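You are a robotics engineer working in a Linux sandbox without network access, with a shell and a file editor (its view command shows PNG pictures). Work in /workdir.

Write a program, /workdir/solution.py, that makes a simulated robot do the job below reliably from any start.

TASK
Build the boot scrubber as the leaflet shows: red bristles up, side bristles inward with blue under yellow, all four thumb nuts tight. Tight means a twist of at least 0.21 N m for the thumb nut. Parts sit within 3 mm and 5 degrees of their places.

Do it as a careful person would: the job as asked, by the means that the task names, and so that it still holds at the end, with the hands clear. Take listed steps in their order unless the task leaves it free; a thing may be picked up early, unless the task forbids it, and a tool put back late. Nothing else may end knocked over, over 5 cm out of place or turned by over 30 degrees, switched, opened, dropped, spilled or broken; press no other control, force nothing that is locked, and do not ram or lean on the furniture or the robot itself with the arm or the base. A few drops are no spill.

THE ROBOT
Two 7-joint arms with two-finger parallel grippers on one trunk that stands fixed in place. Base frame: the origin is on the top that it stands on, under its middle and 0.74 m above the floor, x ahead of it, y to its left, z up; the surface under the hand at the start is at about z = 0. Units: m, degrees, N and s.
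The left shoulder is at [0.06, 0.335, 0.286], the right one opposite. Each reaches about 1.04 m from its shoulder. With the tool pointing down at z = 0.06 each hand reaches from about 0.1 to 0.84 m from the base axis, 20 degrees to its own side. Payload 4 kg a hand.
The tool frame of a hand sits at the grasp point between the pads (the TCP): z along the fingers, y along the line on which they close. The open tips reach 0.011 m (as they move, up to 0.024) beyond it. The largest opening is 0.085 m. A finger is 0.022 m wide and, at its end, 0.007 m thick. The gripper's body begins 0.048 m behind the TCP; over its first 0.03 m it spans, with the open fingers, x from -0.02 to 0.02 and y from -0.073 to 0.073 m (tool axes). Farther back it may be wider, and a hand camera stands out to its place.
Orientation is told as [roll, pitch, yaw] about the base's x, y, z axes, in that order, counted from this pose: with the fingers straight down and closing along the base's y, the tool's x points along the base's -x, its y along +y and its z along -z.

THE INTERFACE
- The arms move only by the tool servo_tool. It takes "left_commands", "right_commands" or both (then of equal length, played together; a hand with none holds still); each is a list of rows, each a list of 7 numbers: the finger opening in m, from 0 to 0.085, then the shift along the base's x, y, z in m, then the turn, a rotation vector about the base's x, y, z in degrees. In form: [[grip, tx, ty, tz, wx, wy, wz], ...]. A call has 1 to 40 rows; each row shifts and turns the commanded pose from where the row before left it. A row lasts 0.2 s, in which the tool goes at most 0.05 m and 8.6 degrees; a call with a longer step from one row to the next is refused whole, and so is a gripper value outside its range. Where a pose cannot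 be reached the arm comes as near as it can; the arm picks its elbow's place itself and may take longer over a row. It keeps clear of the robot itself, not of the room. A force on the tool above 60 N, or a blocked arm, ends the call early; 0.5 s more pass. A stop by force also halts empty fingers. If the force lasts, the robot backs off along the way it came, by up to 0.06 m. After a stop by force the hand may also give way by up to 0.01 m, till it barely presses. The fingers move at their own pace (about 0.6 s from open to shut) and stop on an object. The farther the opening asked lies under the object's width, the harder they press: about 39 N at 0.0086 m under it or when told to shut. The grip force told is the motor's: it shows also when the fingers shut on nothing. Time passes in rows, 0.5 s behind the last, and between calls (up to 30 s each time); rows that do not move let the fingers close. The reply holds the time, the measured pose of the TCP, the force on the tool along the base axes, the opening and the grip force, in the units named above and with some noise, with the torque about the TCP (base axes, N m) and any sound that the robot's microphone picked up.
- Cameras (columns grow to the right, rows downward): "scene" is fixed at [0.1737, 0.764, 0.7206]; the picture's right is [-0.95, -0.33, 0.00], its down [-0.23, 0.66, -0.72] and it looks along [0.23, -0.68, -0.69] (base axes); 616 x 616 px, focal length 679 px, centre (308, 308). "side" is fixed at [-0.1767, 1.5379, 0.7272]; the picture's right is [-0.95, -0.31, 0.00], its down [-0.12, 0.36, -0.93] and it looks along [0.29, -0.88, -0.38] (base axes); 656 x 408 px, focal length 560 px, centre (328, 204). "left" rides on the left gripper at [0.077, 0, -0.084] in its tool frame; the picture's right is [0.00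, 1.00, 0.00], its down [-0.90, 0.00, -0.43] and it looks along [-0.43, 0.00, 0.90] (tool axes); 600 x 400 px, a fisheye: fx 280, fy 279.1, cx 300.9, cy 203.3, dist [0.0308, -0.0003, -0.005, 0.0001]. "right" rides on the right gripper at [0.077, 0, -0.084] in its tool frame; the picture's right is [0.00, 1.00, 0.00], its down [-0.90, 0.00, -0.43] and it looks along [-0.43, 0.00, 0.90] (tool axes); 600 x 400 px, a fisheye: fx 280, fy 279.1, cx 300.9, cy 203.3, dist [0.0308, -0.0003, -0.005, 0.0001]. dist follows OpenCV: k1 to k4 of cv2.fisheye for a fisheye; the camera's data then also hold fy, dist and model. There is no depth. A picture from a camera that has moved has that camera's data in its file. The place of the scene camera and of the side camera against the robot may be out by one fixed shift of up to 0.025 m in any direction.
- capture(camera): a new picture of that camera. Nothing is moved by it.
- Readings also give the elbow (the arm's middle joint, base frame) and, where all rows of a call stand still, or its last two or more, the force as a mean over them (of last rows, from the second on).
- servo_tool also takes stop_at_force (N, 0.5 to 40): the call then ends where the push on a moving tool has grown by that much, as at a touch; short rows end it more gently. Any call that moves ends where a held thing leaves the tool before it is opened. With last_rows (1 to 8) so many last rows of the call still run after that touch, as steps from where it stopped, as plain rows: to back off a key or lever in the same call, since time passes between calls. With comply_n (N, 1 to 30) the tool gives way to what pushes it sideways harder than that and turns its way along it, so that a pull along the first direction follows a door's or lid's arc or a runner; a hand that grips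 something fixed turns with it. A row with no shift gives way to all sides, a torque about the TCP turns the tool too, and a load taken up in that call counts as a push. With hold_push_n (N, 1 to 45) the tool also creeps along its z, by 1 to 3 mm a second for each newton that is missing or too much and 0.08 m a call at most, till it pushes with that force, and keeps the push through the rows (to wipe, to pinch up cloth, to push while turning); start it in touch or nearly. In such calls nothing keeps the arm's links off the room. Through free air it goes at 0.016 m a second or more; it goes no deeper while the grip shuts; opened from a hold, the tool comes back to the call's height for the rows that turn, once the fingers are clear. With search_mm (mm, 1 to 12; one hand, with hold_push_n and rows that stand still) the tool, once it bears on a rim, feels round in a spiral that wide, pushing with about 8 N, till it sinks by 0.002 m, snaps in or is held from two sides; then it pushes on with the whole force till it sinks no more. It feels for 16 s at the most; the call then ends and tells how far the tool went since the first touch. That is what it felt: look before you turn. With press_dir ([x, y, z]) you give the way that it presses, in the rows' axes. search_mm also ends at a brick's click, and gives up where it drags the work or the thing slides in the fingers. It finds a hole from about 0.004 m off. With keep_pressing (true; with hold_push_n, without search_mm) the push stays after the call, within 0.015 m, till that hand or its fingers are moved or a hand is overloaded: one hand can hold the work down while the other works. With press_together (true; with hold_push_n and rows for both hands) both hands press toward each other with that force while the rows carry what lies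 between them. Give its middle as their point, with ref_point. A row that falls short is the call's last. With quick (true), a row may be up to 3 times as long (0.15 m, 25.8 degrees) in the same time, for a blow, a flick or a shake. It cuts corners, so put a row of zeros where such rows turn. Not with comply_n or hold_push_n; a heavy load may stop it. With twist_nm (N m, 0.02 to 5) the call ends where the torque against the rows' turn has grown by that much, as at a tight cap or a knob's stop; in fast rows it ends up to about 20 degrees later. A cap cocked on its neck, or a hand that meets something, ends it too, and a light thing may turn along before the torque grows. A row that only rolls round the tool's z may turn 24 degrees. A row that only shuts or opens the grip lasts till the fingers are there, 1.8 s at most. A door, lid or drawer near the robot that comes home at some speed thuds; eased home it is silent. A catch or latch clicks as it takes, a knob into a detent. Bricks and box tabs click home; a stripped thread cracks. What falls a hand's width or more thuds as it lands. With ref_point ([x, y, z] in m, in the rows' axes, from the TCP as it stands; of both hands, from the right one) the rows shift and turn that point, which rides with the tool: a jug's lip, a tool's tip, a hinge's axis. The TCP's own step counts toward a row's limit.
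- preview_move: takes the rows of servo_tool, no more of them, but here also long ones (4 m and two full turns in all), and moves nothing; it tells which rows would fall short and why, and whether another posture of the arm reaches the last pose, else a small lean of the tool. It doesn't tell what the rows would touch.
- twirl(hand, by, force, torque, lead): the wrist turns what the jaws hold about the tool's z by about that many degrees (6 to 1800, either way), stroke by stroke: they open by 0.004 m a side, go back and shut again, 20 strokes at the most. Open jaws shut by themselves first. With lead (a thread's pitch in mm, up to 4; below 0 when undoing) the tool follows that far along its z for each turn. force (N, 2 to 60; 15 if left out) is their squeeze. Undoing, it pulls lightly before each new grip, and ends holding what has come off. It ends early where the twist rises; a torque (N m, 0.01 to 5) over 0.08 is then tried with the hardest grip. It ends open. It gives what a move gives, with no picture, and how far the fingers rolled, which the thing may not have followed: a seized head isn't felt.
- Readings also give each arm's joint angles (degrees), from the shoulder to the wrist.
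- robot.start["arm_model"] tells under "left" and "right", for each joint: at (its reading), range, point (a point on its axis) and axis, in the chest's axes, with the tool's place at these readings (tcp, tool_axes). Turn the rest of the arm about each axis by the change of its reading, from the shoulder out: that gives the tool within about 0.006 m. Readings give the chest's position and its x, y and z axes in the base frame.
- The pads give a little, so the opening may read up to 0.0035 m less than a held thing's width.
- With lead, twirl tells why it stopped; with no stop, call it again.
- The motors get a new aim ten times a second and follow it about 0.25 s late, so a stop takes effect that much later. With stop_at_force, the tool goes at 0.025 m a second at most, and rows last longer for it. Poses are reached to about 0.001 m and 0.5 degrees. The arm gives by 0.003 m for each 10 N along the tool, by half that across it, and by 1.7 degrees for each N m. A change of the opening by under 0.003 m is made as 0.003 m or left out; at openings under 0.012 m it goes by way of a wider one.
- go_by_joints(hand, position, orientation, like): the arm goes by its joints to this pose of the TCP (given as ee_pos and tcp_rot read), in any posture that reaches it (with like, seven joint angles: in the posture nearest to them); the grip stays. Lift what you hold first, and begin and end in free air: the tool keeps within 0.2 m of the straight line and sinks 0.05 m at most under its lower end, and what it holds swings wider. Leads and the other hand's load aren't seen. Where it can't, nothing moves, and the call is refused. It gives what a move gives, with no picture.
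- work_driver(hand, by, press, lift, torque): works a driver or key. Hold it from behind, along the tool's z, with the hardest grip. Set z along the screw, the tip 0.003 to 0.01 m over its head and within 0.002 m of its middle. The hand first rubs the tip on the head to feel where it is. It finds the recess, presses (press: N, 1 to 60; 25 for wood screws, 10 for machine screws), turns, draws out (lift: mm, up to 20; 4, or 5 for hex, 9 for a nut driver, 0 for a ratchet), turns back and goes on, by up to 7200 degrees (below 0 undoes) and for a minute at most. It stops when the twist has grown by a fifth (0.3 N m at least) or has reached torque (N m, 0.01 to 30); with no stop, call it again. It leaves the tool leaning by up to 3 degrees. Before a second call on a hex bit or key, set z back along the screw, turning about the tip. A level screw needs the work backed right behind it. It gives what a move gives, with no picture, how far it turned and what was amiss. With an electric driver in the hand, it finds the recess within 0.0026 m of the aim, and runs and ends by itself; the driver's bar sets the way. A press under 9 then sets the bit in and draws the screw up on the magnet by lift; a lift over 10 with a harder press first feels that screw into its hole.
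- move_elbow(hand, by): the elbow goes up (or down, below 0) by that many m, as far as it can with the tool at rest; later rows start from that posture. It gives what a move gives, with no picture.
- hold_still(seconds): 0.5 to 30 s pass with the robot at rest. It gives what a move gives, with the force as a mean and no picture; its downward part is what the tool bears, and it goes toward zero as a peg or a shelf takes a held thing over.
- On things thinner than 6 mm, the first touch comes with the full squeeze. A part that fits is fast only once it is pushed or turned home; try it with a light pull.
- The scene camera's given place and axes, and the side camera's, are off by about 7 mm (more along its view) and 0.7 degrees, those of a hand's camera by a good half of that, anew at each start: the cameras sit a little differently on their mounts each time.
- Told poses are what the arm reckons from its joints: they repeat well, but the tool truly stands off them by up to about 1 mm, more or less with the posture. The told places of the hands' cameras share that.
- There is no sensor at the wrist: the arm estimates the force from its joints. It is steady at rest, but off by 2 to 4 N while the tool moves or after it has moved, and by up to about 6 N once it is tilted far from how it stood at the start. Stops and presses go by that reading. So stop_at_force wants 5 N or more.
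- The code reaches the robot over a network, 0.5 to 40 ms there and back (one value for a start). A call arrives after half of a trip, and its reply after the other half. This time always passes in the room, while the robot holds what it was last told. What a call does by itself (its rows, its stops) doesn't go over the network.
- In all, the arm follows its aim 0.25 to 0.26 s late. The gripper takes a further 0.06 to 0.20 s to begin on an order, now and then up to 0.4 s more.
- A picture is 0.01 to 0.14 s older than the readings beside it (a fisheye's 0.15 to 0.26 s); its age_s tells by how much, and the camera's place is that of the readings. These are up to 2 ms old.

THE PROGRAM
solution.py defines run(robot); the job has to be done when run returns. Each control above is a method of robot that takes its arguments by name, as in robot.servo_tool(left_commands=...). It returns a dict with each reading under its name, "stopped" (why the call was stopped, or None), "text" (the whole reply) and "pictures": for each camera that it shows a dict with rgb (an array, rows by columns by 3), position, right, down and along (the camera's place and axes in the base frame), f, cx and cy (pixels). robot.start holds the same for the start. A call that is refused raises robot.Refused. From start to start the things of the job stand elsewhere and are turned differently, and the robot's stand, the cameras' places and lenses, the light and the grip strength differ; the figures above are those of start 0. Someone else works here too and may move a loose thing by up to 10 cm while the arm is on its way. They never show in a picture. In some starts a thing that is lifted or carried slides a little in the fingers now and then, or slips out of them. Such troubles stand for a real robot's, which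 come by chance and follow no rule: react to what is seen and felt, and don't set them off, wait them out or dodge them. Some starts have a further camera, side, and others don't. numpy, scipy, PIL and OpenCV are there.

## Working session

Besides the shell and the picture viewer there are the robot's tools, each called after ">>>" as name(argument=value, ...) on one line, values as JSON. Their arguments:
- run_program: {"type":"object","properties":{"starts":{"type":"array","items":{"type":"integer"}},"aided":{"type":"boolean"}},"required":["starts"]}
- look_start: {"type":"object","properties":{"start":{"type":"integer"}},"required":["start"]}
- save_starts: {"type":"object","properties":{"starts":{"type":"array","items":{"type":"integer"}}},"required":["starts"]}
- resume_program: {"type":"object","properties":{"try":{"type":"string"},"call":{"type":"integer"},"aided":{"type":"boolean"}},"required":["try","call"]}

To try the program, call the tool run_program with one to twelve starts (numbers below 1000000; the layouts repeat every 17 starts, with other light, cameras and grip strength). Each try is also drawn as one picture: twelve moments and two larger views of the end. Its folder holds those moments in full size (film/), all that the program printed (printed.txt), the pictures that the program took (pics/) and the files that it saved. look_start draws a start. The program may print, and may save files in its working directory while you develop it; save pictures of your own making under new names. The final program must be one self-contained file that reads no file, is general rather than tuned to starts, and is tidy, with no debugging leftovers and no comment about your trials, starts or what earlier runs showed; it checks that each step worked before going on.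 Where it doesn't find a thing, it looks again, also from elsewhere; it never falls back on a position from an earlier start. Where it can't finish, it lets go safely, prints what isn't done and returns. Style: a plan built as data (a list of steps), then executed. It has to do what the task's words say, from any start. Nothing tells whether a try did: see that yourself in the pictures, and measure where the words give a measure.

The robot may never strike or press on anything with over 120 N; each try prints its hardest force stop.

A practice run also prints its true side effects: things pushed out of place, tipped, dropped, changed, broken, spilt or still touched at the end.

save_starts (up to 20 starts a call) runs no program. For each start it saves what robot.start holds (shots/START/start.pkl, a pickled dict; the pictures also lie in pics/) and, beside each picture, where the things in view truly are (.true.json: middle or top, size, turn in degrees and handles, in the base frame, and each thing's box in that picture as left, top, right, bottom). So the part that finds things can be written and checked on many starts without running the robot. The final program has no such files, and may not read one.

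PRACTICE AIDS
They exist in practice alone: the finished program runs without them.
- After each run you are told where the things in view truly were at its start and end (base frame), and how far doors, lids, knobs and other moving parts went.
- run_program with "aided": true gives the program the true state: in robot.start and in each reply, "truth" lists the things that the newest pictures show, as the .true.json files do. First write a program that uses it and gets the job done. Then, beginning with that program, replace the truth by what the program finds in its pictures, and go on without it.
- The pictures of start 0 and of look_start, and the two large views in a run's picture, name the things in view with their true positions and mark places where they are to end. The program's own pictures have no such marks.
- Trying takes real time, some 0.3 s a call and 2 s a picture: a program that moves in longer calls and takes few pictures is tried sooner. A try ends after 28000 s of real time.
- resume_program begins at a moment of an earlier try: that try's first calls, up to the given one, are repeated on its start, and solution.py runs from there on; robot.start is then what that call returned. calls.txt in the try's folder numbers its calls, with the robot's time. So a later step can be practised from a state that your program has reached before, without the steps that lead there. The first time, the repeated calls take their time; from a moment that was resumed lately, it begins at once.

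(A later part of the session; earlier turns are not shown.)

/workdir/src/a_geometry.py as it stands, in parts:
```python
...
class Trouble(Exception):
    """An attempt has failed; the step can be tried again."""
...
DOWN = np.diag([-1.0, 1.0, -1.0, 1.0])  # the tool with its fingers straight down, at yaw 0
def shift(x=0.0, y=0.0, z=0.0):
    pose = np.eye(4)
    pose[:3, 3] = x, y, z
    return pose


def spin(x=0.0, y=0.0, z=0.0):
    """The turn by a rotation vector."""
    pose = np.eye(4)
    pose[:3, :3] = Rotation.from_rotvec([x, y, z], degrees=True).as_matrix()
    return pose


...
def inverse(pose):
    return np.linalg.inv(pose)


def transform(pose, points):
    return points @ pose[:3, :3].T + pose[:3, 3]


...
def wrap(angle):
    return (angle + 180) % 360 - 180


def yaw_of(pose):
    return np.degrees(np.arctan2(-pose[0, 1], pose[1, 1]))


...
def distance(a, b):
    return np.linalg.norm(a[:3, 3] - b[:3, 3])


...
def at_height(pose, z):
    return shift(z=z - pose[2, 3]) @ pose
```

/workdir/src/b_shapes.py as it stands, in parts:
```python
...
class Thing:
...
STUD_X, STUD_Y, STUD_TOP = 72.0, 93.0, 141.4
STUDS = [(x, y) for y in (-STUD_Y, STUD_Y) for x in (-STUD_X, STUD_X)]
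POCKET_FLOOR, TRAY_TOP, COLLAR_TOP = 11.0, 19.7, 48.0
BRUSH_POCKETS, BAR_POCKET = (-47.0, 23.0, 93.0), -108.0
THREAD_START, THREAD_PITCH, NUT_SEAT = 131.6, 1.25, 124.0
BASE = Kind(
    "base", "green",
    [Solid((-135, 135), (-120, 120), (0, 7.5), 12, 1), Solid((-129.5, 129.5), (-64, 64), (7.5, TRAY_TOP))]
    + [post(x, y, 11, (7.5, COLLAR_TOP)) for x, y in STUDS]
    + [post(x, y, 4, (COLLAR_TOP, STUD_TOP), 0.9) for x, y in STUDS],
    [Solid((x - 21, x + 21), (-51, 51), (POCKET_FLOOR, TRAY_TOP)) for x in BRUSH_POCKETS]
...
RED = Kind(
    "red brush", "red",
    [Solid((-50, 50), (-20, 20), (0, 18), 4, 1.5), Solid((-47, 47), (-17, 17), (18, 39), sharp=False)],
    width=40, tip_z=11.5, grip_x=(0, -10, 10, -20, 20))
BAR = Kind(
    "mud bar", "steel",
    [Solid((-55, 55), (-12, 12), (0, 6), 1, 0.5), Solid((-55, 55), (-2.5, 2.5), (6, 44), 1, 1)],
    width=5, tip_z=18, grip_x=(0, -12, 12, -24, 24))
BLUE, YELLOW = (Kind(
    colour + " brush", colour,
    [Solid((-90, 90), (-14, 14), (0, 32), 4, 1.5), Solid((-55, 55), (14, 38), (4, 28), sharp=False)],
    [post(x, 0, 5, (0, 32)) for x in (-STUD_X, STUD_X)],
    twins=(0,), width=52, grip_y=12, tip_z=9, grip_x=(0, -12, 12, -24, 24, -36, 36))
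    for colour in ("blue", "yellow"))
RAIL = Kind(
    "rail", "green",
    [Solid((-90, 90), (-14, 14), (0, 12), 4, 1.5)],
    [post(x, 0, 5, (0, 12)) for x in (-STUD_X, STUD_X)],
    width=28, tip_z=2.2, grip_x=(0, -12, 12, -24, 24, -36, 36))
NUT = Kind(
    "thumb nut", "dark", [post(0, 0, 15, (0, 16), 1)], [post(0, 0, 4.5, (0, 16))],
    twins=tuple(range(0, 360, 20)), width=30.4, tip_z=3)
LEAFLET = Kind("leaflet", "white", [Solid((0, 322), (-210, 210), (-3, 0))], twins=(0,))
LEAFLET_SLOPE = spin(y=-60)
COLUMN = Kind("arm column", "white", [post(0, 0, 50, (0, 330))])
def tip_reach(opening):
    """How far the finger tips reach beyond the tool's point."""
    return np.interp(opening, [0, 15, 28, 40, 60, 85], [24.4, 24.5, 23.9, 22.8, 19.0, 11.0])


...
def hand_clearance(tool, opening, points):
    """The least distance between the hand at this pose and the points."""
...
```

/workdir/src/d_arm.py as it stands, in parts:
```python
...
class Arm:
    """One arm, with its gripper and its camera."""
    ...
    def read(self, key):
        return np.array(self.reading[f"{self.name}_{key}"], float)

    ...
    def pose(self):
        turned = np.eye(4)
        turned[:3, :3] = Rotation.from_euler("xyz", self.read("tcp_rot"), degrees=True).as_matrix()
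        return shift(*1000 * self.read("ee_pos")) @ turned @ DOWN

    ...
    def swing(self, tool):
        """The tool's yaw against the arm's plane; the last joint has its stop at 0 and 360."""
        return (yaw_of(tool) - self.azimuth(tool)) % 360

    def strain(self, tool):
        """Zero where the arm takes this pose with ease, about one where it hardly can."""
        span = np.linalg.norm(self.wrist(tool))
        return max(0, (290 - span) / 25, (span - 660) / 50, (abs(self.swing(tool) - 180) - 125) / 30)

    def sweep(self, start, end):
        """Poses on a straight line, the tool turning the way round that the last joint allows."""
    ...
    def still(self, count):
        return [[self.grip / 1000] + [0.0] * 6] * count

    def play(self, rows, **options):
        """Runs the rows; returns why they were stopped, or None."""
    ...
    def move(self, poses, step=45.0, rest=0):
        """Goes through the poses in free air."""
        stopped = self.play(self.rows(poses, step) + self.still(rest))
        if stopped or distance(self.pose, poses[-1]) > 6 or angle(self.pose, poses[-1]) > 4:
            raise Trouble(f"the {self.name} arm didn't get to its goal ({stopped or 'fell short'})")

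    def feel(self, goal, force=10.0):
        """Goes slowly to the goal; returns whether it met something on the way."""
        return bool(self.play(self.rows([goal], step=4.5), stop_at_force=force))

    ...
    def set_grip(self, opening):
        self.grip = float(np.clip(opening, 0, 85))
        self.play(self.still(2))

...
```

```bash
cd /workdir/src; cat > g_gather.py <<'EOF'
# ---- data gathering with the truth (development only)
import sys, pickle, time
class View:
    def __init__(s, picture, arm): s.picture = picture
KINDS = {'red bottom brush': RED, 'mud bar': BAR, 'blue side brush': BLUE, 'yellow side brush': YELLOW, 'clamp rail': RAIL, 'thumb nut': NUT, 'boot scrubber base': BASE, 'leaflet': LEAFLET}
def from_truth(t):
    k = KINDS[t['name']]; c = np.array(t['centre'])*1000
    P = shift(c[0], c[1], t['foot_top_z'][0]*1000) @ spin(z=t['yaw'])
    if k in (BLUE, YELLOW): P = P @ spin(z=-90) @ shift(y=-12)
    if k in (RAIL, BASE): P = P @ spin(z=90)
    if k is LEAFLET: P = P @ spin(z=90) @ shift(x=-82) @ LEAFLET_SLOPE
    th = Thing(k, P); th.t = t
    return th
def grips(kind):
    for x, flip, tilt in itertools.product(kind.grip_x, (0, 180), (0, -8, 8, -15, 15, -22, 22)):
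        tip = shift(x, kind.grip_y, kind.tip_z + 11*abs(np.sin(np.radians(tilt))))
        yield abs(x)/12 + abs(tilt)/5, tip @ spin(z=flip) @ spin(y=tilt) @ DOWN @ shift(z=-tip_reach(kind.width))
def run(robot):
    sys.stdout = open('log.txt', 'w', buffering=1)
    t0 = time.time()
    R, L = Arm(robot, 'right'), Arm(robot, 'left')
    W = {'things': [from_truth(t) for t in robot.start['truth']], 'n': 0}
    def update(tr):
        new = [from_truth(t) for t in tr]
        for k in KINDS.values():
            ns = [t for t in new if t.kind is k]; old = [t for t in W['things'] if t.kind is k]
            total = {RED: 3, BAR: 1, NUT: 4, BASE: 1, LEAFLET: 1}.get(k, 2)
            for n in sorted(ns, key=lambda n: min([distance(o.pose, n.pose) for o in old] + [999])):
                o = min(old, key=lambda o: distance(o.pose, n.pose)) if old else None
                if o is not None and (distance(o.pose, n.pose) < 30 or len([t for t in W['things'] if t.kind is k]) >= total):
                    if distance(o.pose, n.pose) > 4 and o is not W.get('held'): print('   MOVED', k.name, o.t['centre'], o.t['yaw'], '->', n.t['centre'], n.t['yaw'], n.t['tilt'])
                    o.pose, o.t = n.pose, n.t; old.remove(o)
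                else: W['things'].append(n)
    def snap(arm, tag):
        arm.play(arm.still(1)); o = robot.capture(camera=arm.name); update(o['truth'])
        pickle.dump(dict(picture=o['pictures'][arm.name], truth=o['truth'], reading={k: v for k, v in arm.reading.items() if k not in ('pictures', 'truth', 'text')}, hand=arm.name, tag=tag), open(f"p{W['n']:03d}_{tag}.pkl", 'wb')); W['n'] += 1
    def state(arm, tag):
        update(arm.reading.get('truth', []))
        h = W.get('held'); s = ''
        if h is not None:
            rel = inverse(arm.pose) @ np.r_[np.array(h.t['centre'])*1000, 1]; s = f"in hand {np.round(rel[:3],1)} dyaw {wrap(h.t['yaw']-yaw_of(arm.pose)):.0f} tilt {h.t['tilt']} z {h.t['foot_top_z']}"
        print(f"  {tag:7s} {int(time.time()-t0)} t={arm.reading['t']} {np.round(arm.pose[:3,3],1)} yaw {yaw_of(arm.pose):.0f} j7 {arm.read('joint angles')[6]:.0f} sw {arm.swing(arm.pose):.0f} el {arm.read('elbow')[2]} w {arm.width:.1f} F {arm.read('ft_force')} {s} {arm.reading['stopped'] or ''}")
    def travel(arm, goal, z=200):
        a = at_height(arm.pose, max(arm.pose[2, 3], z)); b = at_height(goal, max(goal[2, 3], z))
        arm.move([a] + arm.sweep(a, b) + [goal], rest=1)
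    def park(arm):
        travel(arm, shift(330, 400*arm.side, 280) @ spin(z=180) @ DOWN)
    base = [t for t in W['things'] if t.kind is BASE]
    if not base:
        update(robot.capture(camera='scene')['truth']); base = [t for t in W['things'] if t.kind is BASE]
    base = base[0]
    def camera_pose(x, y, z, yaw, pitch=0):
        return shift(x, y, z) @ spin(z=yaw) @ spin(y=pitch) @ DOWN @ shift(-77, 0, 84)
    for arm in (R, L):
        snap(arm, 'start')
        bx, by = base.pose[:2, 3]; s = arm.side
        for yaw, back, pitch in ((0, 20, 15), (90*s, 90, 0), (180, 90, 0), (-90*s, 90, 0)):
            try: travel(arm, camera_pose(bx - back*np.cos(np.radians(yaw)), by - back*np.sin(np.radians(yaw)), 300, yaw, pitch))
            except Trouble as e: print(e)
            state(arm, 'base'); snap(arm, 'base')
        for x, yaw in ((450, 90*s), (260, 90*s)):
            try: travel(arm, camera_pose(x, by + s*230, 300, yaw, 5))
            except Trouble as e: print(e)
            state(arm, 'side'); snap(arm, 'side')
        park(arm)
    plan = [(RED, shift(x, 0, POCKET_FLOOR) @ spin(z=90), TRAY_TOP) for x in BRUSH_POCKETS[::-1]] + [(BAR, shift(BAR_POCKET, 0, POCKET_FLOOR) @ spin(z=90), TRAY_TOP)]
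    for k, z in ((BLUE, 48), (YELLOW, 80), (RAIL, 112)): plan += [(k, shift(0, -STUD_Y, z), STUD_TOP), (k, shift(0, STUD_Y, z) @ spin(z=180), STUD_TOP)]
    plan += [(NUT, shift(x, y, THREAD_START), STUD_TOP) for x, y in STUDS]
    done = []; last = None
    for kind, slot, entry in plan:
        for attempt in range(3):
            goal = base.pose @ slot
            cands = [t for t in W['things'] if t.kind is kind and t not in done]
            if not cands: print('NONE', kind.name); break
            part = min(cands, key=lambda t: distance(t.pose, goal))
            print(kind.name, attempt, part.t['centre'], part.t['yaw'], part.t['tilt'], part.t['foot_top_z'])
            if 12 < part.t['tilt'] < 168: print('TUMBLED'); done.append(part); break
            arm = R if part.pose[1, 3] < base.pose[1, 3] else L
            try:
                if last is not None and last is not arm: park(last)
                last = arm
                def choose():
                    cloud = np.vstack([t.surface for t in W['things'] if t is not part] + [Thing(COLUMN, shift(60, y)).surface for y in (-335, 335)])
                    near = lambda P: cloud[np.linalg.norm(cloud[:, :2] - P[:2, 3], axis=1) < 190]
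                    c1, c2 = near(part.pose), near(goal); out = []
                    for pen, G in grips(kind):
                        picks = []; places = []
                        for tw in (kind.twins if kind is NUT else (0,)):
                            P = part.pose @ spin(z=tw) @ G
                            for op in (kind.width + 24, kind.width + 16, kind.width + 10):
                                c = hand_clearance(P, op, c1); picks.append((10*arm.strain(P) + max(0, 12 - c)**2/8 + (kind.width + 24 - op)/5 + abs(arm.swing(P) - 180)/100, c, op, P))
                        for tw in kind.twins:
                            P = goal @ spin(z=tw) @ G; c = hand_clearance(P, kind.width + 10, c2); places.append((10*arm.strain(P) + max(0, 12 - c)**2/8 + abs(arm.swing(P) - 180)/100, c, tw, P))
                        a = min(picks, key=lambda x: x[0]); b = min(places, key=lambda x: x[0]); out.append((pen + a[0] + b[0], pen, a, b, G))
                        if kind is NUT: break
                    o = min(out, key=lambda x: x[0]); print(f'   cost {o[0]:.1f} pen {o[1]:.1f} pick {o[2][0]:.1f} clr {o[2][1]:.1f} op {o[2][2]} place {o[3][0]:.1f} clr {o[3][1]:.1f}')
                    return o
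                _, _, (_, _, op, P), (_, _, tw, Q), G = choose(); p0 = part.pose
                arm.grip = op; travel(arm, shift(z=85) @ P); state(arm, 'hover'); snap(arm, 'hover_' + kind.colour)
                if distance(p0, part.pose) > 3: raise Trouble('moved')
                arm.move([shift(z=45) @ P]); hit = arm.feel(P); arm.play(arm.still(1)); state(arm, 'down'); snap(arm, 'down_' + kind.colour)
                if hit or distance(p0, part.pose) > 3: raise Trouble('moved/hit')
                arm.set_grip(0); W['held'] = part; state(arm, 'closed')
                arm.move([shift(z=30) @ arm.pose]); state(arm, 'lift')
                arm.move([at_height(arm.pose, 200)]); state(arm, 'high')
                goal = base.pose @ slot; Q = goal @ spin(z=tw) @ G
                pre = shift(z=entry + 8 - slot[2, 3]) @ Q
                travel(arm, shift(z=12) @ pre); state(arm, 'carried'); arm.move([pre], rest=1)
                snap(arm, 'held_' + kind.colour); state(arm, 'pre')
                c = np.array(part.t['centre'])*1000; want = transform(goal, np.array([0, kind.grip_y, 0.]))
                d = want - c; d[2] = entry + 8 - part.t['foot_top_z'][0]*1000; print('   off', np.round(d, 1))
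                if np.linalg.norm(d) > 1.3:
                    pre = shift(*d) @ arm.pose; arm.move([pre], rest=1); snap(arm, 'held_' + kind.colour); state(arm, 'pre')
                Q = shift(z=slot[2, 3] - entry - 8) @ pre
                hit = arm.feel(shift(z=-4) @ Q); state(arm, 'in'); print('   above seat', round(arm.pose[2, 3] - Q[2, 3], 1))
                snap(arm, 'seat_' + kind.colour)
                arm.set_grip(kind.width + 10); W['held'] = None
                arm.move([shift(z=60) @ arm.pose], rest=1); snap(arm, 'after_' + kind.colour); print('   ends', part.t['centre'], part.t['yaw'], part.t['tilt'], part.t['foot_top_z'])
                done.append(part); break
            except Trouble as e:
                print('   TROUBLE', e); state(arm, 'trouble')
                try:
                    arm.play(arm.still(5)); snap(arm, 'trouble_' + kind.colour); state(arm, 'trouble'); W['held'] = None
                    arm.set_grip(min(85, arm.width + 20)); arm.move([at_height(arm.pose, 220)], rest=1); snap(arm, 'trouble_' + kind.colour); update(robot.capture(camera='scene')['truth'])
                except Trouble as e: print('   TROUBLE2', e)
    for arm in (R, L): park(arm)
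EOF
cd /workdir; cat src/a_geometry.py src/b_shapes.py src/d_arm.py src/g_gather.py > solution.py; python3 -c "import solution"
```

```text
(no output)
```

>>> run_program(starts=[1,2], aided=true)

```text
start 1: the program ran to its end; ended at 433 s after 368 calls; force stops 0; side effects: none; picture: runs/009_start1/film.png
truly, at the start (base frame, m): boot scrubber base middle [0.336, 0.007, 0.071], turned -88.0 degrees; red bottom brush middle [0.433, 0.201, 0.02], turned -99.0 degrees; red bottom brush middle [0.443, -0.213, 0.02], turned -91.0 degrees; red bottom brush middle [0.499, 0.214, 0.02], turned -93.0 degrees; mud bar middle [0.496, -0.226, 0.022], turned -96.0 degrees; blue side brush middle [0.288, 0.182, 0.016], turned -90.0 degrees; yellow side brush middle [0.238, 0.263, 0.016], turned -86.0 degrees; clamp rail middle [0.259, 0.353, 0.006], turned -93.0 degrees; blue side brush middle [0.256, -0.179, 0.016], turned 80.0 degrees; yellow side brush middle [0.235, -0.285, 0.016], turned 87.0 degrees; clamp rail middle [0.255, -0.377, 0.006], turned -93.0 degrees; thumb nut middle [0.379, 0.288, 0.008], turned -80.0 degrees; thumb nut middle [0.552, 0.327, 0.008], turned -99.0 degrees; thumb nut middle [0.399, -0.306, 0.008], turned -114.0 degrees; thumb nut middle [0.512, -0.345, 0.008], turned -119.0 degrees; leaflet middle [0.625, 0.048, 0.14], turned -91.0 degrees
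truly, at the end (base frame, m): boot scrubber base middle [0.336, 0.008, 0.071], turned -88.0 degrees; red bottom brush middle [0.429, 0.012, 0.031], turned 92.0 degrees; red bottom brush middle [0.359, 0.008, 0.031], turned -88.0 degrees; red bottom brush middle [0.289, 0.005, 0.031], turned -88.0 degrees; mud bar middle [0.228, 0.004, 0.033], turned -88.0 degrees; blue side brush middle [0.332, 0.089, 0.064], turned -88.0 degrees; yellow side brush middle [0.333, 0.089, 0.096], turned -88.0 degrees; clamp rail middle [0.332, 0.1, 0.118], turned -88.0 degrees; blue side brush middle [0.339, -0.074, 0.064], turned 92.0 degrees; yellow side brush middle [0.339, -0.074, 0.096], turned 92.0 degrees; clamp rail middle [0.339, -0.086, 0.118], turned -88.0 degrees; thumb nut middle [0.26, 0.098, 0.139], turned -137.0 degrees; thumb nut middle [0.404, 0.103, 0.139], turned -116.0 degrees; thumb nut middle [0.268, -0.088, 0.139], turned -78.0 degrees; thumb nut middle [0.412, -0.083, 0.139], turned -78.0 degrees

start 2: the program ran to its end; ended at 458 s after 395 calls; force stops 0; side effects: none; picture: runs/009_start2/film.png
truly, at the start (base frame, m): boot scrubber base middle [0.314, 0.051, 0.071], turned -93.0 degrees; red bottom brush middle [0.376, 0.27, 0.02], turned -97.0 degrees; red bottom brush middle [0.36, -0.174, 0.02], turned -81.0 degrees; red bottom brush middle [0.449, 0.25, 0.02], turned -91.0 degrees; mud bar middle [0.428, -0.148, 0.022], turned -85.0 degrees; blue side brush middle [0.209, 0.229, 0.016], turned -93.0 degrees; yellow side brush middle [0.242, 0.32, 0.016], turned -87.0 degrees; clamp rail middle [0.174, 0.418, 0.006], turned -101.0 degrees; blue side brush middle [0.223, -0.12, 0.016], turned 89.0 degrees;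 yellow side brush middle [0.186, -0.201, 0.016], turned 92.0 degrees; clamp rail middle [0.244, -0.299, 0.006], turned -84.0 degrees; thumb nut middle [0.317, 0.413, 0.008], turned -113.0 degrees; thumb nut middle [0.473, 0.363, 0.008], turned -90.0 degrees; thumb nut middle [0.381, -0.282, 0.008], turned -73.0 degrees; thumb nut middle [0.497, -0.253, 0.008], turned -86.0 degrees; leaflet middle [0.569, -0.007, 0.14], turned -90.0 degrees
truly, at the end (base frame, m): boot scrubber base middle [0.314, 0.051, 0.071], turned -93.0 degrees; red bottom brush middle [0.337, 0.05, 0.031], turned -93.0 degrees; red bottom brush middle [0.267, 0.055, 0.031], turned -93.0 degrees; red bottom brush middle [0.407, 0.047, 0.031], turned 87.0 degrees; mud bar middle [0.206, 0.057, 0.033], turned -93.0 degrees; blue side brush middle [0.209, 0.229, 0.016], turned -93.0 degrees; yellow side brush middle [0.319, 0.133, 0.064], turned -93.0 degrees; clamp rail middle [0.319, 0.144, 0.086], turned -93.0 degrees; blue side brush middle [0.309, -0.031, 0.064], turned 87.0 degrees; yellow side brush middle [0.309, -0.03, 0.096], turned 87.0 degrees; clamp rail middle [0.308, -0.041, 0.118], turned -93.0 degrees; thumb nut middle [0.247, 0.148, 0.139], turned -160.0 degrees; thumb nut middle [0.391, 0.14, 0.139], turned -125.0 degrees; thumb nut middle [0.237, -0.038, 0.139], turned -21.0 degrees; thumb nut middle [0.381, -0.045, 0.139], turned -124.0 degrees
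```

```bash
cd /workdir; cut -c1-190 runs/009_start1/log.txt | head -75; echo; grep -n -B3 -A8 -E "TROUBLE|MOVED|NONE|TUMB" runs/009_start2/log.txt | cut -c1-200 | head -90
```

```text
  base    4 t=3.2 [369.    7.1 199. ] yaw -0 j7 126 sw 319 el 0.6201 w 85.3 F [-0.8  0.   2. ]  
  base    9 t=7.9 [335.9  19.9 215.5] yaw -90 j7 34 sw 218 el 0.67 w 85.3 F [-0.5 -0.5  0.2]  
  base    15 t=12.2 [348.5   6.3 215.6] yaw 180 j7 -45 sw 130 el 0.6729 w 85.3 F [ 1.4 -0.1  0.3]  
  base    21 t=16.5 [336.8  -6.2 215.8] yaw 90 j7 -126 sw 40 el 0.6729 w 85.3 F [0.2 0.3 1.2]  
  side    29 t=23.1 [ 449.7 -291.3  208.6] yaw -90 j7 94 sw 268 el 0.688 w 85.3 F [-0.6 -0.1  1.1]  
  side    34 t=26.0 [ 260.  -291.8  209.3] yaw -90 j7 90 sw 265 el 0.703 w 85.3 F [ 0.1 -1.2  0.7]  
  base    46 t=33.8 [369.2   7.  199.1] yaw 0 j7 108 sw 40 el 0.57 w 85.3 F [1.9 0.5 1.1]  
  base    52 t=38.5 [335.8  -5.2 215. ] yaw 90 j7 22 sw 141 el 0.6611 w 85.3 F [0.7 0.6 0.5]  
  base    58 t=42.8 [348.7   6.2 216.6] yaw 180 j7 -55 sw 228 el 0.674 w 85.3 F [0.7 0.2 0.4]  
  base    65 t=47.1 [335.4  20.9 217. ] yaw -90 j7 -137 sw 319 el 0.682 w 85.3 F [0.2 0.3 0.6]  
  side    74 t=53.8 [450.9 306.5 209.4] yaw 90 j7 85 sw 90 el 0.684 w 85.3 F [ 1.2 -0.3  0.1]  
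  side    80 t=56.6 [259.5 306.1 209.1] yaw 90 j7 100 sw 91 el 0.7032 w 85.3 F [0.8 0.1 0.4]  
red brush 0 [0.433, 0.201, 0.02] -99.0 0 [0.0, 0.039]
   cost 15.1 pen 1.7 pick 6.3 clr 7.5 op 50 place 7.1 clr 4.7
  hover   93 t=66.3 [429.7 181.  118.7] yaw -99 j7 -109 sw 283 el 0.661 w 50.3 F [0.7 1.4 0.3]  
  down    101 t=71.0 [430.4 181.1  34.5] yaw -99 j7 -110 sw 284 el 0.621 w 50.3 F [ 0.8 -0.3  1.1]  
  closed  106 t=73.4 [430.4 181.1  34.6] yaw -99 j7 -111 sw 283 el 0.6207 w 40.5 F [1.1 0.9 1. ] in hand [21.1 -0.7 14.6] dyaw 1 tilt 0 z [0.0, 0.039] 
  lift    108 t=74.1 [430.3 181.3  64.8] yaw -99 j7 -110 sw 283 el 0.6379 w 40.5 F [ 1.3  1.2 -1.2] in hand [20.9 -0.6 14.7] dyaw 1 tilt 0 z [0.03, 0.069] 
  high    110 t=75.6 [430.7 180.9 199.8] yaw -99 j7 -107 sw 283 el 0.683 w 40.5 F [ 0.3  0.8 -0.9] in hand [20.3 -0.9 14.7] dyaw 1 tilt 0 z [0.165, 0.204] 
  carried 119 t=81.5 [427.8  31.9  73.5] yaw 92 j7 15 sw 131 el 0.5749 w 40.5 F [ 0.8  2.2 -0.3] in hand [21.9 -0.4 15.6] dyaw 1 tilt 0 z [0.039, 0.078] 
  pre     124 t=83.2 [428.6  29.7  62.2] yaw 92 j7 14 sw 132 el 0.569 w 40.5 F [0.8 0.4 0.1] in hand [21.6  0.4 15.3] dyaw 1 tilt 0 z [0.027, 0.067] 
   off [-0.1  2.2  0.7]
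  pre     127 t=84.8 [428.6  31.9  62.9] yaw 92 j7 14 sw 131 el 0.57 w 40.5 F [ 0.8  0.1 -0.8] in hand [21.8  0.4 15. ] dyaw 1 tilt 0 z [0.028, 0.068] 
  in      130 t=86.7 [429.   33.   47.3] yaw 92 j7 13 sw 131 el 0.5629 w 40.1 F [0.8 0.7 1.7] in hand [21.9 -0.1 13.5] dyaw -0 tilt 4 z [0.011, 0.057] stopped in row 5 (left hand): the force
   above seat 1.1
   ends [0.429, 0.012, 0.031] 92.0 0 [0.011, 0.05]
red brush 0 [0.443, -0.213, 0.02] -91.0 0 [0.0, 0.039]
   cost 10.7 pen 0.0 pick 3.6 clr 8.8 op 56 place 7.1 clr 4.7
  hover   148 t=100.2 [ 443.  -213.2  119. ] yaw -91 j7 64 sw 251 el 0.6589 w 56.1 F [ 0.5 -0.9  1.6]  
  down    154 t=105.0 [ 442.5 -212.9   34. ] yaw -91 j7 61 sw 252 el 0.6188 w 56.1 F [-0.3 -0.3  1.5]  
  closed  158 t=107.0 [ 442.5 -212.9   34.1] yaw -91 j7 61 sw 252 el 0.6188 w 40.1 F [-0.5 -0.1  1.9] in hand [-0.2 -0.4 14.1] dyaw -0 tilt 0 z [0.0, 0.039] 
  lift    159 t=107.8 [ 443.1 -213.4   64.3] yaw -91 j7 62 sw 252 el 0.6359 w 40.1 F [-1.3 -0.3  1.4] in hand [ 0.3 -0.1 14.3] dyaw -0 tilt 0 z [0.03, 0.07] 
  high    161 t=109.1 [ 442.5 -213.4  200.1] yaw -91 j7 66 sw 252 el 0.6807 w 40.1 F [ 1.  -0.5 -0.6] in hand [ 0.3 -0.5 14.1] dyaw -0 tilt 0 z [0.166, 0.205] 
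  carried 164 t=112.0 [359.1   8.4  73.8] yaw -88 j7 30 sw 223 el 0.62 w 40.1 F [-0.4 -0.1  0.7] in hand [ 0.6 -0.2 13.8] dyaw -1 tilt 0 z [0.04, 0.079] 
  pre     169 t=113.6 [359.3   7.6  62.2] yaw -88 j7 31 sw 223 el 0.614 w 40.1 F [-0.8 -0.5  0.7] in hand [ 0.4 -0.3 14.2] dyaw -0 tilt 0 z [0.028, 0.068] 
   off [-0.  -0.2 -0.3]
  in      171 t=115.5 [359.2   8.   45.1] yaw -88 j7 30 sw 223 el 0.6049 w 40.1 F [ 0.6 -1.3  2.8] in hand [-0.  -0.2 14.1] dyaw -0 tilt 0 z [0.011, 0.05] stopped in row 5 (right hand): the 
   above seat -0.2
   ends [0.359, 0.008, 0.031] -88.0 0 [0.011, 0.05]
red brush 0 [0.499, 0.214, 0.02] -93.0 0 [0.0, 0.039]
   cost 8.6 pen 0.0 pick 1.6 clr 9.5 op 64 place 7.0 clr 4.7
  hover   188 t=128.8 [498.3 213.6 119. ] yaw 87 j7 50 sw 102 el 0.6131 w 63.9 F [0.2 0.3 0.6]  
  down    195 t=133.7 [499.8 214.5  33.1] yaw 87 j7 45 sw 102 el 0.574 w 63.9 F [1.2 0.1 0.5]  
  closed  199 t=136.3 [499.9 214.4  33.1] yaw 87 j7 44 sw 103 el 0.574 w 40.1 F [1.  0.5 0.6] in hand [ 0.4 -0.1 13.1] dyaw 180 tilt 0 z [0.0, 0.039] 
  lift    201 t=137.0 [499.8 215.   64.3] yaw 87 j7 46 sw 103 el 0.589 w 40.1 F [0.9 1.3 0.3] in hand [ 1.  -0.2 13.3] dyaw 180 tilt 0 z [0.031, 0.07] 
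  high    203 t=138.5 [499.  214.5 199.4] yaw 87 j7 55 sw 103 el 0.6402 w 40.1 F [1.1 0.5 0.2] in hand [ 0.5 -0.  14.4] dyaw 180 tilt 0 z [0.166, 0.205] 
  carried 207 t=141.4 [289.    5.1  74.1] yaw 92 j7 0 sw 147 el 0.6211 w 40.1 F [ 0.8  0.8 -0.2] in hand [ 0.1  0.  14.1] dyaw 180 tilt 0 z [0.041, 0.08] 
  pre     212 t=143.0 [289.7   5.6  61.6] yaw 92 j7 -1 sw 147 el 0.6149 w 40.1 F [0.5 0.2 1.5] in hand [ 0.6  0.7 13.6] dyaw 180 tilt 0 z [0.028, 0.067] 
   off [ 0.   0.4 -0.3]
  in      214 t=144.6 [289.5   5.4  44.1] yaw 92 j7 -2 sw 147 el 0.6062 w 40.1 F [1.8 2.3 7.9] in hand [ 0.4  0.5 14.1] dyaw -180 tilt 0 z [0.011, 0.05] 
   above seat -1.2
   ends [0.289, 0.005, 0.031] -88.0 0 [0.011, 0.05]
mud bar 0 [0.496, -0.226, 0.022] -96.0 0 [0.0, 0.044]
   cost 1.9 pen 0.0 pick 0.7 clr 25.0 op 29 place 1.2 clr 9.2
  hover   233 t=157.4 [ 495.5 -225.9  126.9] yaw -96 j7 66 sw 250 el 0.6469 w 29.2 F [-0.3 -0.8  1.3]  
  down    240 t=162.2 [ 495.9 -226.4   41.7] yaw -96 j7 64 sw 250 el 0.608 w 29.2 F [ 0.7 -1.3  2.1]  
  closed  244 t=164.2 [ 495.9 -226.3   41.7] yaw -96 j7 64 sw 250 el 0.608 w 6.1 F [ 0.7 -0.7  1.4] in hand [ 0.3  0.1 19.7] dyaw 0 tilt 0 z [0.0, 0.044] 
  lift    245 t=164.9 [ 495.3 -226.4   71.7] yaw -96 j7 65 sw 250 el 0.624 w 6.1 F [ 0.2 -0.4 -0.1] in hand [ 0.4 -0.3 19.7] dyaw 0 tilt 0 z [0.03, 0.074] 
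  high    247 t=166.1 [ 495.2 -226.   200.6] yaw -96 j7 67 sw 250 el 0.667 w 6.1 F [ 0.5 -0.3 -0.5] in hand [ 1.  -0.3 19.6] dyaw 0 tilt 0 z [0.159, 0.203] 
  carried 254 t=169.4 [227.8   3.3  81.2] yaw -88 j7 15 sw 209 el 0.651 w 6.1 F [-0.5 -0.6  0.2] in hand [ 0.7  0.3 20.2] dyaw -0 tilt 0 z [0.039, 0.084] 
  pre     259 t=171.0 [229.    2.8  70.5] yaw -88 j7 14 sw 209 el 0.6461 w 6.1 F [ 0.2 -0.1  0.4] in hand [ 1.2  0.1 19.5] dyaw 0 tilt 0 z [0.028, 0.073] 
   off [-0.9 -0.8 -0.3]
  in      263 t=172.9 [227.7   2.9  52.9] yaw -88 j7 12 sw 208 el 0.6369 w 6.1 F [ 0.1 -0.5  2.4] in hand [ 1.1  0.2 19.9] dyaw 0 tilt 0 z [0.011, 0.055] stopped in row 5 (right hand): the f
   above seat -0.5
   ends [0.228, 0.004, 0.033] -88.0 0 [0.011, 0.055]
blue brush 0 [0.256, -0.179, 0.016] 80.0 0 [0.0, 0.032]
   cost 4.2 pen 2.6 pick 0.4 clr 12.0 op 76 place 1.2 clr 9.4
  hover   279 t=181.6 [ 271.7 -181.8  116.2] yaw 170 j7 -31 sw 140 el 0.6891 w 76.8 F [-1.  -1.2  1.5]  
  down    286 t=186.3 [ 269.7 -181.8   31.1] yaw 170 j7 -27 sw 140 el 0.6439 w 76.8 F [ 0.  -0.1  1.2]  
  closed  291 t=188.9 [ 269.6 -181.9   31.1] yaw 170 j7 -27 sw 140 el 0.6439 w 52.0 F [-0.4  0.   1.9] in hand [-12.6  -0.3  17. ] dyaw -90 tilt 0 z [0.0, 0.032] 
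  lift    293 t=189.6 [ 269.7 -182.    61.6] yaw 170 j7 -29 sw 140 el 0.6651 w 52.0 F [-0.4 -1.5 -0.5] in hand [-12.7  -0.4  17.5] dyaw -90 tilt 0 z [0.03, 0.063] 
  high    295 t=190.9 [ 270.  -182.   199.5] yaw 170 j7 -35 sw 140 el 0.704 w 52.0 F [-0.3 -1.4 -0.8] in hand [-11.9   0.5  17.3] dyaw -90 tilt 0 z [0.168, 0.201] 
  carried 298 t=192.8 [353.1 -72.9 191.9] yaw -178 j7 -33 sw 144 el 0.6742 w 52.0 F [ 0.  -1.2  0.7] in hand [-11.9  -0.3  16.7] dyaw -90 tilt 0 z [0.161, 0.193] 
  pre     303 t=194.5 [353.5 -73.7 180.9] yaw -178 j7 -33 sw 144 el 0.6709 w 52.0 F [ 0.2 -0.7  2. ] in hand [-12.3  -0.3  16.7] dyaw -90 tilt 1 z [0.149, 0.182] 
   off [-0.2  0.   0.4]

76-  pre     292 t=191.3 [347.1 -32.1 179.3] yaw 177 j7 -37 sw 131 el 0.671 w 52.1 F [0.9 1.  0.1] in hand [-37.1  -0.2  14.5] dyaw -89 tilt 0 z [0.149, 0.182] 
77-  in      297 t=193.6 [347.3 -32.7 152.5] yaw 177 j7 -36 sw 131 el 0.6639 w 52.1 F [ 0.5 -0.8 -1.2] in hand [-37.3  -0.7  13.6] dyaw -90 tilt 0 z [0.123, 0.155] stopped in row 9 (right hand): the f
78-   above seat 74.6
79:   MOVED blue brush [0.31, -0.03, 0.139] 88.0 -> [0.309, -0.031, 0.064] 87.0 0
80-   ends [0.309, -0.031, 0.064] 87.0 0 [0.048, 0.08]
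81-blue brush 0 [0.209, 0.229, 0.016] -93.0 0 [0.0, 0.032]
82-   cost 34.4 pen 2.6 pick 29.7 clr 9.5 op 76 place 2.1 clr 8.2
83-  hover   314 t=204.0 [199.6 229.7 115.4] yaw 177 j7 -35 sw 207 el 0.698 w 76.0 F [-0.5  2.1  0.5]  
84-  down    323 t=209.8 [201.6 227.9  76.9] yaw 177 j7 -108 sw 208 el 0.539 w 76.0 F [ 1.2 -0.5  0.2]  
85-  closed  328 t=212.4 [201.6 227.9  76.8] yaw 177 j7 -108 sw 208 el 0.539 w 0.0 F [ 1.1 -0.5  0.4] in hand [16.  -1.2 59.1] dyaw 90 tilt 0 z [0.0, 0.032] 
86-  lift    330 t=213.1 [201.1 228.  106.9] yaw 177 j7 -102 sw 208 el 0.5579 w 0.0 F [ 0.3 -0.3  0.1] in hand [20.7 -1.1 88.9] dyaw 90 tilt 0 z [0.0, 0.032] 
87-  high    331 t=214.2 [201.5 228.4 199.5] yaw 177 j7 -92 sw 208 el 0.5779 w 0.0 F [-0.3  0.2  1.7] in hand [ 33.2  -0.7 180.6] dyaw 90 tilt 0 z [0.0, 0.032] 
--
98-  down    373 t=240.4 [ 205.4 -199.9   32. ] yaw -178 j7 11 sw 154 el 0.6239 w 76.0 F [ 1.3 -0.6  1.8]  
99-  closed  378 t=242.9 [ 205.4 -200.1   31.9] yaw -178 j7 11 sw 154 el 0.6242 w 52.1 F [ 1.  -0.8  1.3] in hand [-11.9  -0.7  22. ] dyaw -90 tilt 0 z [0.0, 0.032] 
100-  lift    379 t=243.6 [ 205.8 -200.2   62. ] yaw -178 j7 8 sw 154 el 0.645 w 52.1 F [ 1.1 -0.3 -0.9] in hand [-12.7  -0.8  21.3] dyaw -90 tilt 0 z [0.03, 0.063] 
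101:   TROUBLE the right arm didn't get to its goal (stopped in row 4 (right hand): the held thing left the tool; the commanded pose is now the measured one)
102-  trouble 382 t=245.1 [ 205.6 -200.3  199.5] yaw -178 j7 -14 sw 154 el 0.701 w 34.9 F [1.6 0.1 1.5] in hand [106.   11.1 152.9] dyaw 50 tilt 177 z [-0.001, 0.036] stopped in row 4 (right hand): th
103-  trouble 386 t=247.2 [ 205.7 -200.2  199.5] yaw -178 j7 -14 sw 154 el 0.701 w 0.0 F [ 1.7 -0.1  1.3] in hand [106.1   9.9 155. ] dyaw 49 tilt 180 z [0.0, 0.032] 
104-yellow brush 1 [0.246, -0.209, 0.016] -129.0 180 [0.0, 0.032]
105-   cost 6.8 pen 4.4 pick 1.3 clr 25.0 op 76 place 1.1 clr 11.7
106-  hover   397 t=253.7 [ 251.4 -213.9  117.7] yaw 141 j7 -13 sw 131 el 0.676 w 76.0 F [ 1.6  1.3 -0.1]  
107-  down    404 t=258.4 [ 252.3 -213.    31.9] yaw 141 j7 8 sw 131 el 0.621 w 76.0 F [1.3 0.7 1.4]  
108-  closed  410 t=261.0 [ 252.3 -213.    31.9] yaw 141 j7 8 sw 131 el 0.621 w 52.1 F [1.4 0.6 1.2] in hand [-0.8 -0.5 17.5] dyaw 90 tilt 179 z [0.0, 0.032] 
109-  lift    411 t=261.7 [ 252.6 -213.8   61.7] yaw 141 j7 1 sw 131 el 0.6419 w 52.1 F [ 2.7  0.5 -1.1] in hand [-1.  -0.2 17.3] dyaw 90 tilt 179 z [0.03, 0.062] 
--
126-   off [ 0.2 -0.1  0.4]
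127-  in      489 t=305.2 [326.2 132.1 108.6] yaw 177 j7 -77 sw 205 el 0.477 w 52.1 F [0.6 2.1 0.2] in hand [-1.4 -0.5 18.5] dyaw 90 tilt 1 z [0.075, 0.109] 
128-   above seat -3.5
129:   MOVED yellow brush [0.318, 0.133, 0.092] -93.0 -> [0.319, 0.133, 0.064] -93.0 0
130-   ends [0.319, 0.133, 0.064] -93.0 0 [0.048, 0.08]
131-rail 0 [0.244, -0.299, 0.006] -84.0 0 [0.0, 0.012]
132-   cost 9.5 pen 4.4 pick 0.0 clr 25.0 op 52 place 5.1 clr 5.9
133-  hover   505 t=314.3 [ 252.9 -299.   112.3] yaw -174 j7 11 sw 177 el 0.671 w 52.1 F [0.9 1.4 0.5]  
134-  down    511 t=318.9 [ 253.  -297.7   28.6] yaw -174 j7 18 sw 177 el 0.6202 w 52.1 F [1.2 0.4 0.2]  
135-  closed  515 t=320.9 [ 253.  -297.6   28.7] yaw -174 j7 18 sw 177 el 0.6202 w 27.9 F [0.6 0.  0.4] in hand [ 0.1 -0.5 24.4] dyaw 91 tilt 0 z [0.0, 0.012] 
136-  lift    518 t=322.5 [ 252.8 -297.8   58.5] yaw -174 j7 16 sw 177 el 0.642 w 27.9 F [ 0.7 -0.4 -1.3] in hand [ 0.1 -0.7 24.2] dyaw 91 tilt 0 z [0.029, 0.042] 
137-  high    520 t=323.8 [ 253.8 -297.7  200.1] yaw -174 j7 4 sw 177 el 0.6989 w 27.9 F [ 1.5  1.1 -1.9] in hand [-1.1  0.3 24.2] dyaw 91 tilt 0 z [0.171, 0.184] 
--
153-   off [-0.1 -1.1  0.4]
154-  in      582 t=357.2 [364.9 141.2 136.2] yaw 177 j7 -71 sw 202 el 0.483 w 27.9 F [ 0.6  1.7 -1. ] in hand [-34.1  -0.5  38. ] dyaw 90 tilt 1 z [0.107, 0.122] 
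155-   above seat -4.3
156:   MOVED rail [0.319, 0.144, 0.115] -93.0 -> [0.319, 0.144, 0.086] -93.0 0
157-   ends [0.319, 0.144, 0.086] -93.0 0 [0.08, 0.092]
158-thumb nut 0 [0.381, -0.282, 0.008] -73.0 0 [0.0, 0.016]
159-   cost 0.1 pen 0.0 pick 0.0 clr 25.0 op 54.4 place 0.0 clr 11.6
160-  hover   601 t=365.9 [ 381.2 -281.9  112.4] yaw -173 j7 15 sw 178 el 0.677 w 54.0 F [1.  0.6 0.1]  
161-  down    608 t=370.6 [ 381.1 -281.8   26.8] yaw -173 j7 24 sw 178 el 0.6339 w 54.0 F [-0.7 -0.5  2.5]  
162-  closed  613 t=372.6 [ 381.2 -281.8   26.7] yaw -173 j7 24 sw 178 el 0.6339 w 30.4 F [-0.7 -0.4  2.5] in hand [-0.  -0.7 18.7] dyaw 101 tilt 2 z [0.0, 0.017] 
163-  lift    615 t=373.3 [ 381.  -282.3   56.6] yaw -173 j7 23 sw 178 el 0.6508 w 30.4 F [-0.4  1.1 -0.3] in hand [ 0.2 -1.2 18.6] dyaw 101 tilt 2 z [0.03, 0.047] 
164-  high    618 t=374.7 [ 381.  -282.4  200.5] yaw -173 j7 7 sw 178 el 0.6991 w 30.4 F [ 0.7  1.6 -0.3] in hand [ 0.1 -0.3 18.5] dyaw 101 tilt 2 z [0.174, 0.191] 
--
195-  pre     722 t=427.3 [247.3 148.1 176.5] yaw 137 j7 -63 sw 182 el 0.588 w 31.3 F [-1.   0.7  1.5] in hand [-0.2  0.2 18.5] dyaw 60 tilt 2 z [0.149, 0.166] 
196-  in      726 t=428.8 [247.8 146.8 165.8] yaw 137 j7 -64 sw 182 el 0.587 w 30.9 F [-0.9 -0.6  2.1] in hand [-0.7  0.4 18.8] dyaw 60 tilt 3 z [0.138, 0.156] stopped in row 5 (left hand): the force 
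197-   above seat 7.2
198:   MOVED thumb nut [0.247, 0.147, 0.148] -163.0 -> [0.247, 0.148, 0.139] -160.0 0
199-   ends [0.247, 0.148, 0.139] -160.0 0 [0.131, 0.147]
200-thumb nut 0 [0.473, 0.363, 0.008] -90.0 0 [0.0, 0.016]
201-   cost 0.1 pen 0.0 pick 0.1 clr 25.0 op 54.4 place 0.1 clr 16.4
202-  hover   736 t=435.8 [472.7 363.8 111.7] yaw -170 j7 -64 sw 186 el 0.4929 w 54.8 F [ 0.5 -0.2  1.9]  
203-  down    742 t=440.4 [472.7 363.1  26.8] yaw -170 j7 -69 sw 186 el 0.4441 w 54.8 F [-2.3 -0.1  0.8]  
204-  closed  746 t=442.4 [472.6 363.   26.7] yaw -170 j7 -69 sw 186 el 0.4441 w 30.4 F [-2.3 -0.1  0.7] in hand [ 0.4  0.  18.7] dyaw 80 tilt 1 z [0.0, 0.017] 
205-  lift    748 t=443.1 [472.9 363.5  57.8] yaw -170 j7 -67 sw 186 el 0.4633 w 30.4 F [-1.1  1.4 -0.8] in hand [ 0.2 -0.5 18.8] dyaw 80 tilt 1 z [0.031, 0.047] 
206-  high    750 t=444.4 [472.1 362.4 199.4] yaw -170 j7 -58 sw 186 el 0.5359 w 30.4 F [-0.9  1.8  0.1] in hand [-0.2  0.5 18.4] dyaw 79 tilt 2 z [0.172, 0.189] 
```

```bash
cd /workdir; cat > dev/gsum.py <<'EOF'
import sys,re
for d in sys.argv[1:]:
    print('==',d)
    cur=None; out=''
    for l in open(d+'/log.txt'):
        if not l.startswith(' '):
            if out: print(out)
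            out=l.strip()[:48]+' |'
        m=re.match(r'\s+(closed|lift|high|carried|pre|in|trouble)\s.*in hand \[(.*?)\] dyaw (\S+) tilt (\S+)',l)
        if m:
            v=[float(x) for x in m[2].split()]; t=int(m[4])
            if m[1]=='closed': v0,t0=v,t
            elif max(abs(a-b) for a,b in zip(v,v0))>1.9 or abs(t-t0)>2:
                out+=f" {m[1]}:{[round(a-b,1) for a,b in zip(v,v0)]} t{t}"; v0,t0=v,t
        if 'cost' in l and float(l.split()[1])>12: out+=' '+l.strip()
        if 'TROUBLE' in l: out+=' '+l.strip()[:7]+l.strip()[42:100]
        if 'MOVED' in l: out+=' '+l.strip()
        if 'above seat' in l and abs(float(l.split()[-1]))>2: out+=' '+l.strip()
    print(out)
EOF
python3 dev/gsum.py runs/009_start1 runs/009_start2 | cut -c1-330
```

```text
== runs/009_start1
red brush 0 [0.433, 0.201, 0.02] -99.0 0 [0.0, 0 | cost 15.1 pen 1.7 pick 6.3 clr 7.5 op 50 place 7.1 clr 4.7 in:[0.8, 0.6, -1.1] t4
red brush 0 [0.443, -0.213, 0.02] -91.0 0 [0.0,  |
red brush 0 [0.499, 0.214, 0.02] -93.0 0 [0.0, 0 |
mud bar 0 [0.496, -0.226, 0.022] -96.0 0 [0.0, 0 |
blue brush 0 [0.256, -0.179, 0.016] 80.0 0 [0.0, |
blue brush 0 [0.288, 0.182, 0.016] -90.0 0 [0.0, | above seat 90.0 MOVED blue brush [0.333, 0.088, 0.154] -88.0 -> [0.332, 0.089, 0.064] -88.0 0
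yellow brush 0 [0.235, -0.285, 0.016] 87.0 0 [0. |
yellow brush 0 [0.238, 0.263, 0.016] -86.0 0 [0. |
rail 0 [0.255, -0.377, 0.006] -93.0 0 [0.0, 0.01 |
rail 0 [0.259, 0.353, 0.006] -93.0 0 [0.0, 0.012 |
thumb nut 0 [0.399, -0.306, 0.008] -114.0 0 [0.0 |
thumb nut 0 [0.512, -0.345, 0.008] -119.0 0 [0.0 |
thumb nut 0 [0.379, 0.288, 0.008] -80.0 0 [0.0,  |
thumb nut 0 [0.552, 0.327, 0.008] -99.0 0 [0.0,  | in:[-0.2, -1.2, -0.1] t4 above seat 7.3 MOVED thumb nut [0.404, 0.103, 0.147] -116.0 -> [0.404, 0.103, 0.139] -116.0 0
== runs/009_start2
red brush 0 [0.449, 0.25, 0.02] -91.0 0 [0.0, 0. |
red brush 0 [0.376, 0.27, 0.02] -97.0 0 [0.0, 0. |
red brush 0 [0.36, -0.174, 0.02] -81.0 0 [0.0, 0 |
mud bar 0 [0.428, -0.148, 0.022] -85.0 0 [0.0, 0 |
blue brush 0 [0.223, -0.12, 0.016] 89.0 0 [0.0,  | cost 16.9 pen 3.0 pick 12.3 clr 2.3 op 76 place 1.5 clr 9.2 above seat 74.6 MOVED blue brush [0.31, -0.03, 0.139] 88.0 -> [0.309, -0.031, 0.064] 87.0 0
blue brush 0 [0.209, 0.229, 0.016] -93.0 0 [0.0, | cost 34.4 pen 2.6 pick 29.7 clr 9.5 op 76 place 2.1 clr 8.2 lift:[4.7, 0.1, 29.8] t0 high:[12.5, 0.4, 91.7] t0 carried:[-111.7, -90.1, 9.5] t0 pre:[-3.0, 0.4, -12.5] t0 pre:[-92.8, -90.1, 163.2] t0 in:[-15.2, -0.3, -104.7] t0 above seat -4.8
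yellow brush 0 [0.186, -0.201, 0.016] 92.0 0 [0. | TROUBLEal (stopped in row 4 (right hand): the held thing left the trouble:[117.9, 11.8, 130.9] t177 trouble:[0.1, -1.2, 2.1] t180
yellow brush 1 [0.246, -0.209, 0.016] -129.0 180 |
yellow brush 0 [0.242, 0.32, 0.016] -87.0 0 [0.0 | above seat -3.5 MOVED yellow brush [0.318, 0.133, 0.092] -93.0 -> [0.319, 0.133, 0.064] -93.0 0
rail 0 [0.244, -0.299, 0.006] -84.0 0 [0.0, 0.01 |
rail 0 [0.174, 0.418, 0.006] -101.0 0 [0.0, 0.01 | cost 12.5 pen 7.4 pick 4.8 clr 25.0 op 52 place 0.2 clr 16.8 above seat -4.3 MOVED rail [0.319, 0.144, 0.115] -93.0 -> [0.319, 0.144, 0.086] -93.0 0
thumb nut 0 [0.381, -0.282, 0.008] -73.0 0 [0.0, |
thumb nut 0 [0.497, -0.253, 0.008] -86.0 0 [0.0, |
thumb nut 0 [0.317, 0.413, 0.008] -113.0 0 [0.0, | above seat 7.2 MOVED thumb nut [0.247, 0.147, 0.148] -163.0 -> [0.247, 0.148, 0.139] -160.0 0
thumb nut 0 [0.473, 0.363, 0.008] -90.0 0 [0.0,  |
```

```bash
cd /workdir; python3 - <<'EOF'
import re
s=open('src/g_gather.py').read()
s=s.replace("""            arm = R if part.pose[1, 3] < base.pose[1, 3] else L
            try:
                if last is not None and last is not arm: park(last)
                last = arm
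                def choose():""","""            try:
                def choose(arm):""")
s=s.replace("""_, _, (_, _, op, P), (_, _, tw, Q), G = choose(); p0 = part.pose""","""arm = R if part.pose[1, 3] < base.pose[1, 3] else L; o = choose(arm)
                if o[0] > 12 and kind not in (RED, BAR):
                    other = L if arm is R else R; o2 = choose(other)
                    if o2[0] + 3 < o[0]: arm, o = other, o2
                if last is not None and last is not arm: park(last)
                last = arm
                _, _, (_, _, op, P), (_, _, tw, Q), G = o; p0 = part.pose""")
s=s.replace("shift(330, 400*arm.side, 280)","shift(300, 520*arm.side, 280)")
s=s.replace("""            if 12 < part.t['tilt'] < 168: print('TUMBLED'); done.append(part); break""","""            if 12 < part.t['tilt'] < 168: print('TUMBLED'); done.append(part); break
            if part.t['tilt'] > 90 and kind in (BLUE, YELLOW): print('   flipped')""")
open('src/g_gather.py','w').write(s)
EOF
cat src/a_geometry.py src/b_shapes.py src/d_arm.py src/g_gather.py > solution.py; python3 -c "import solution"
```

```text
(no output)
```

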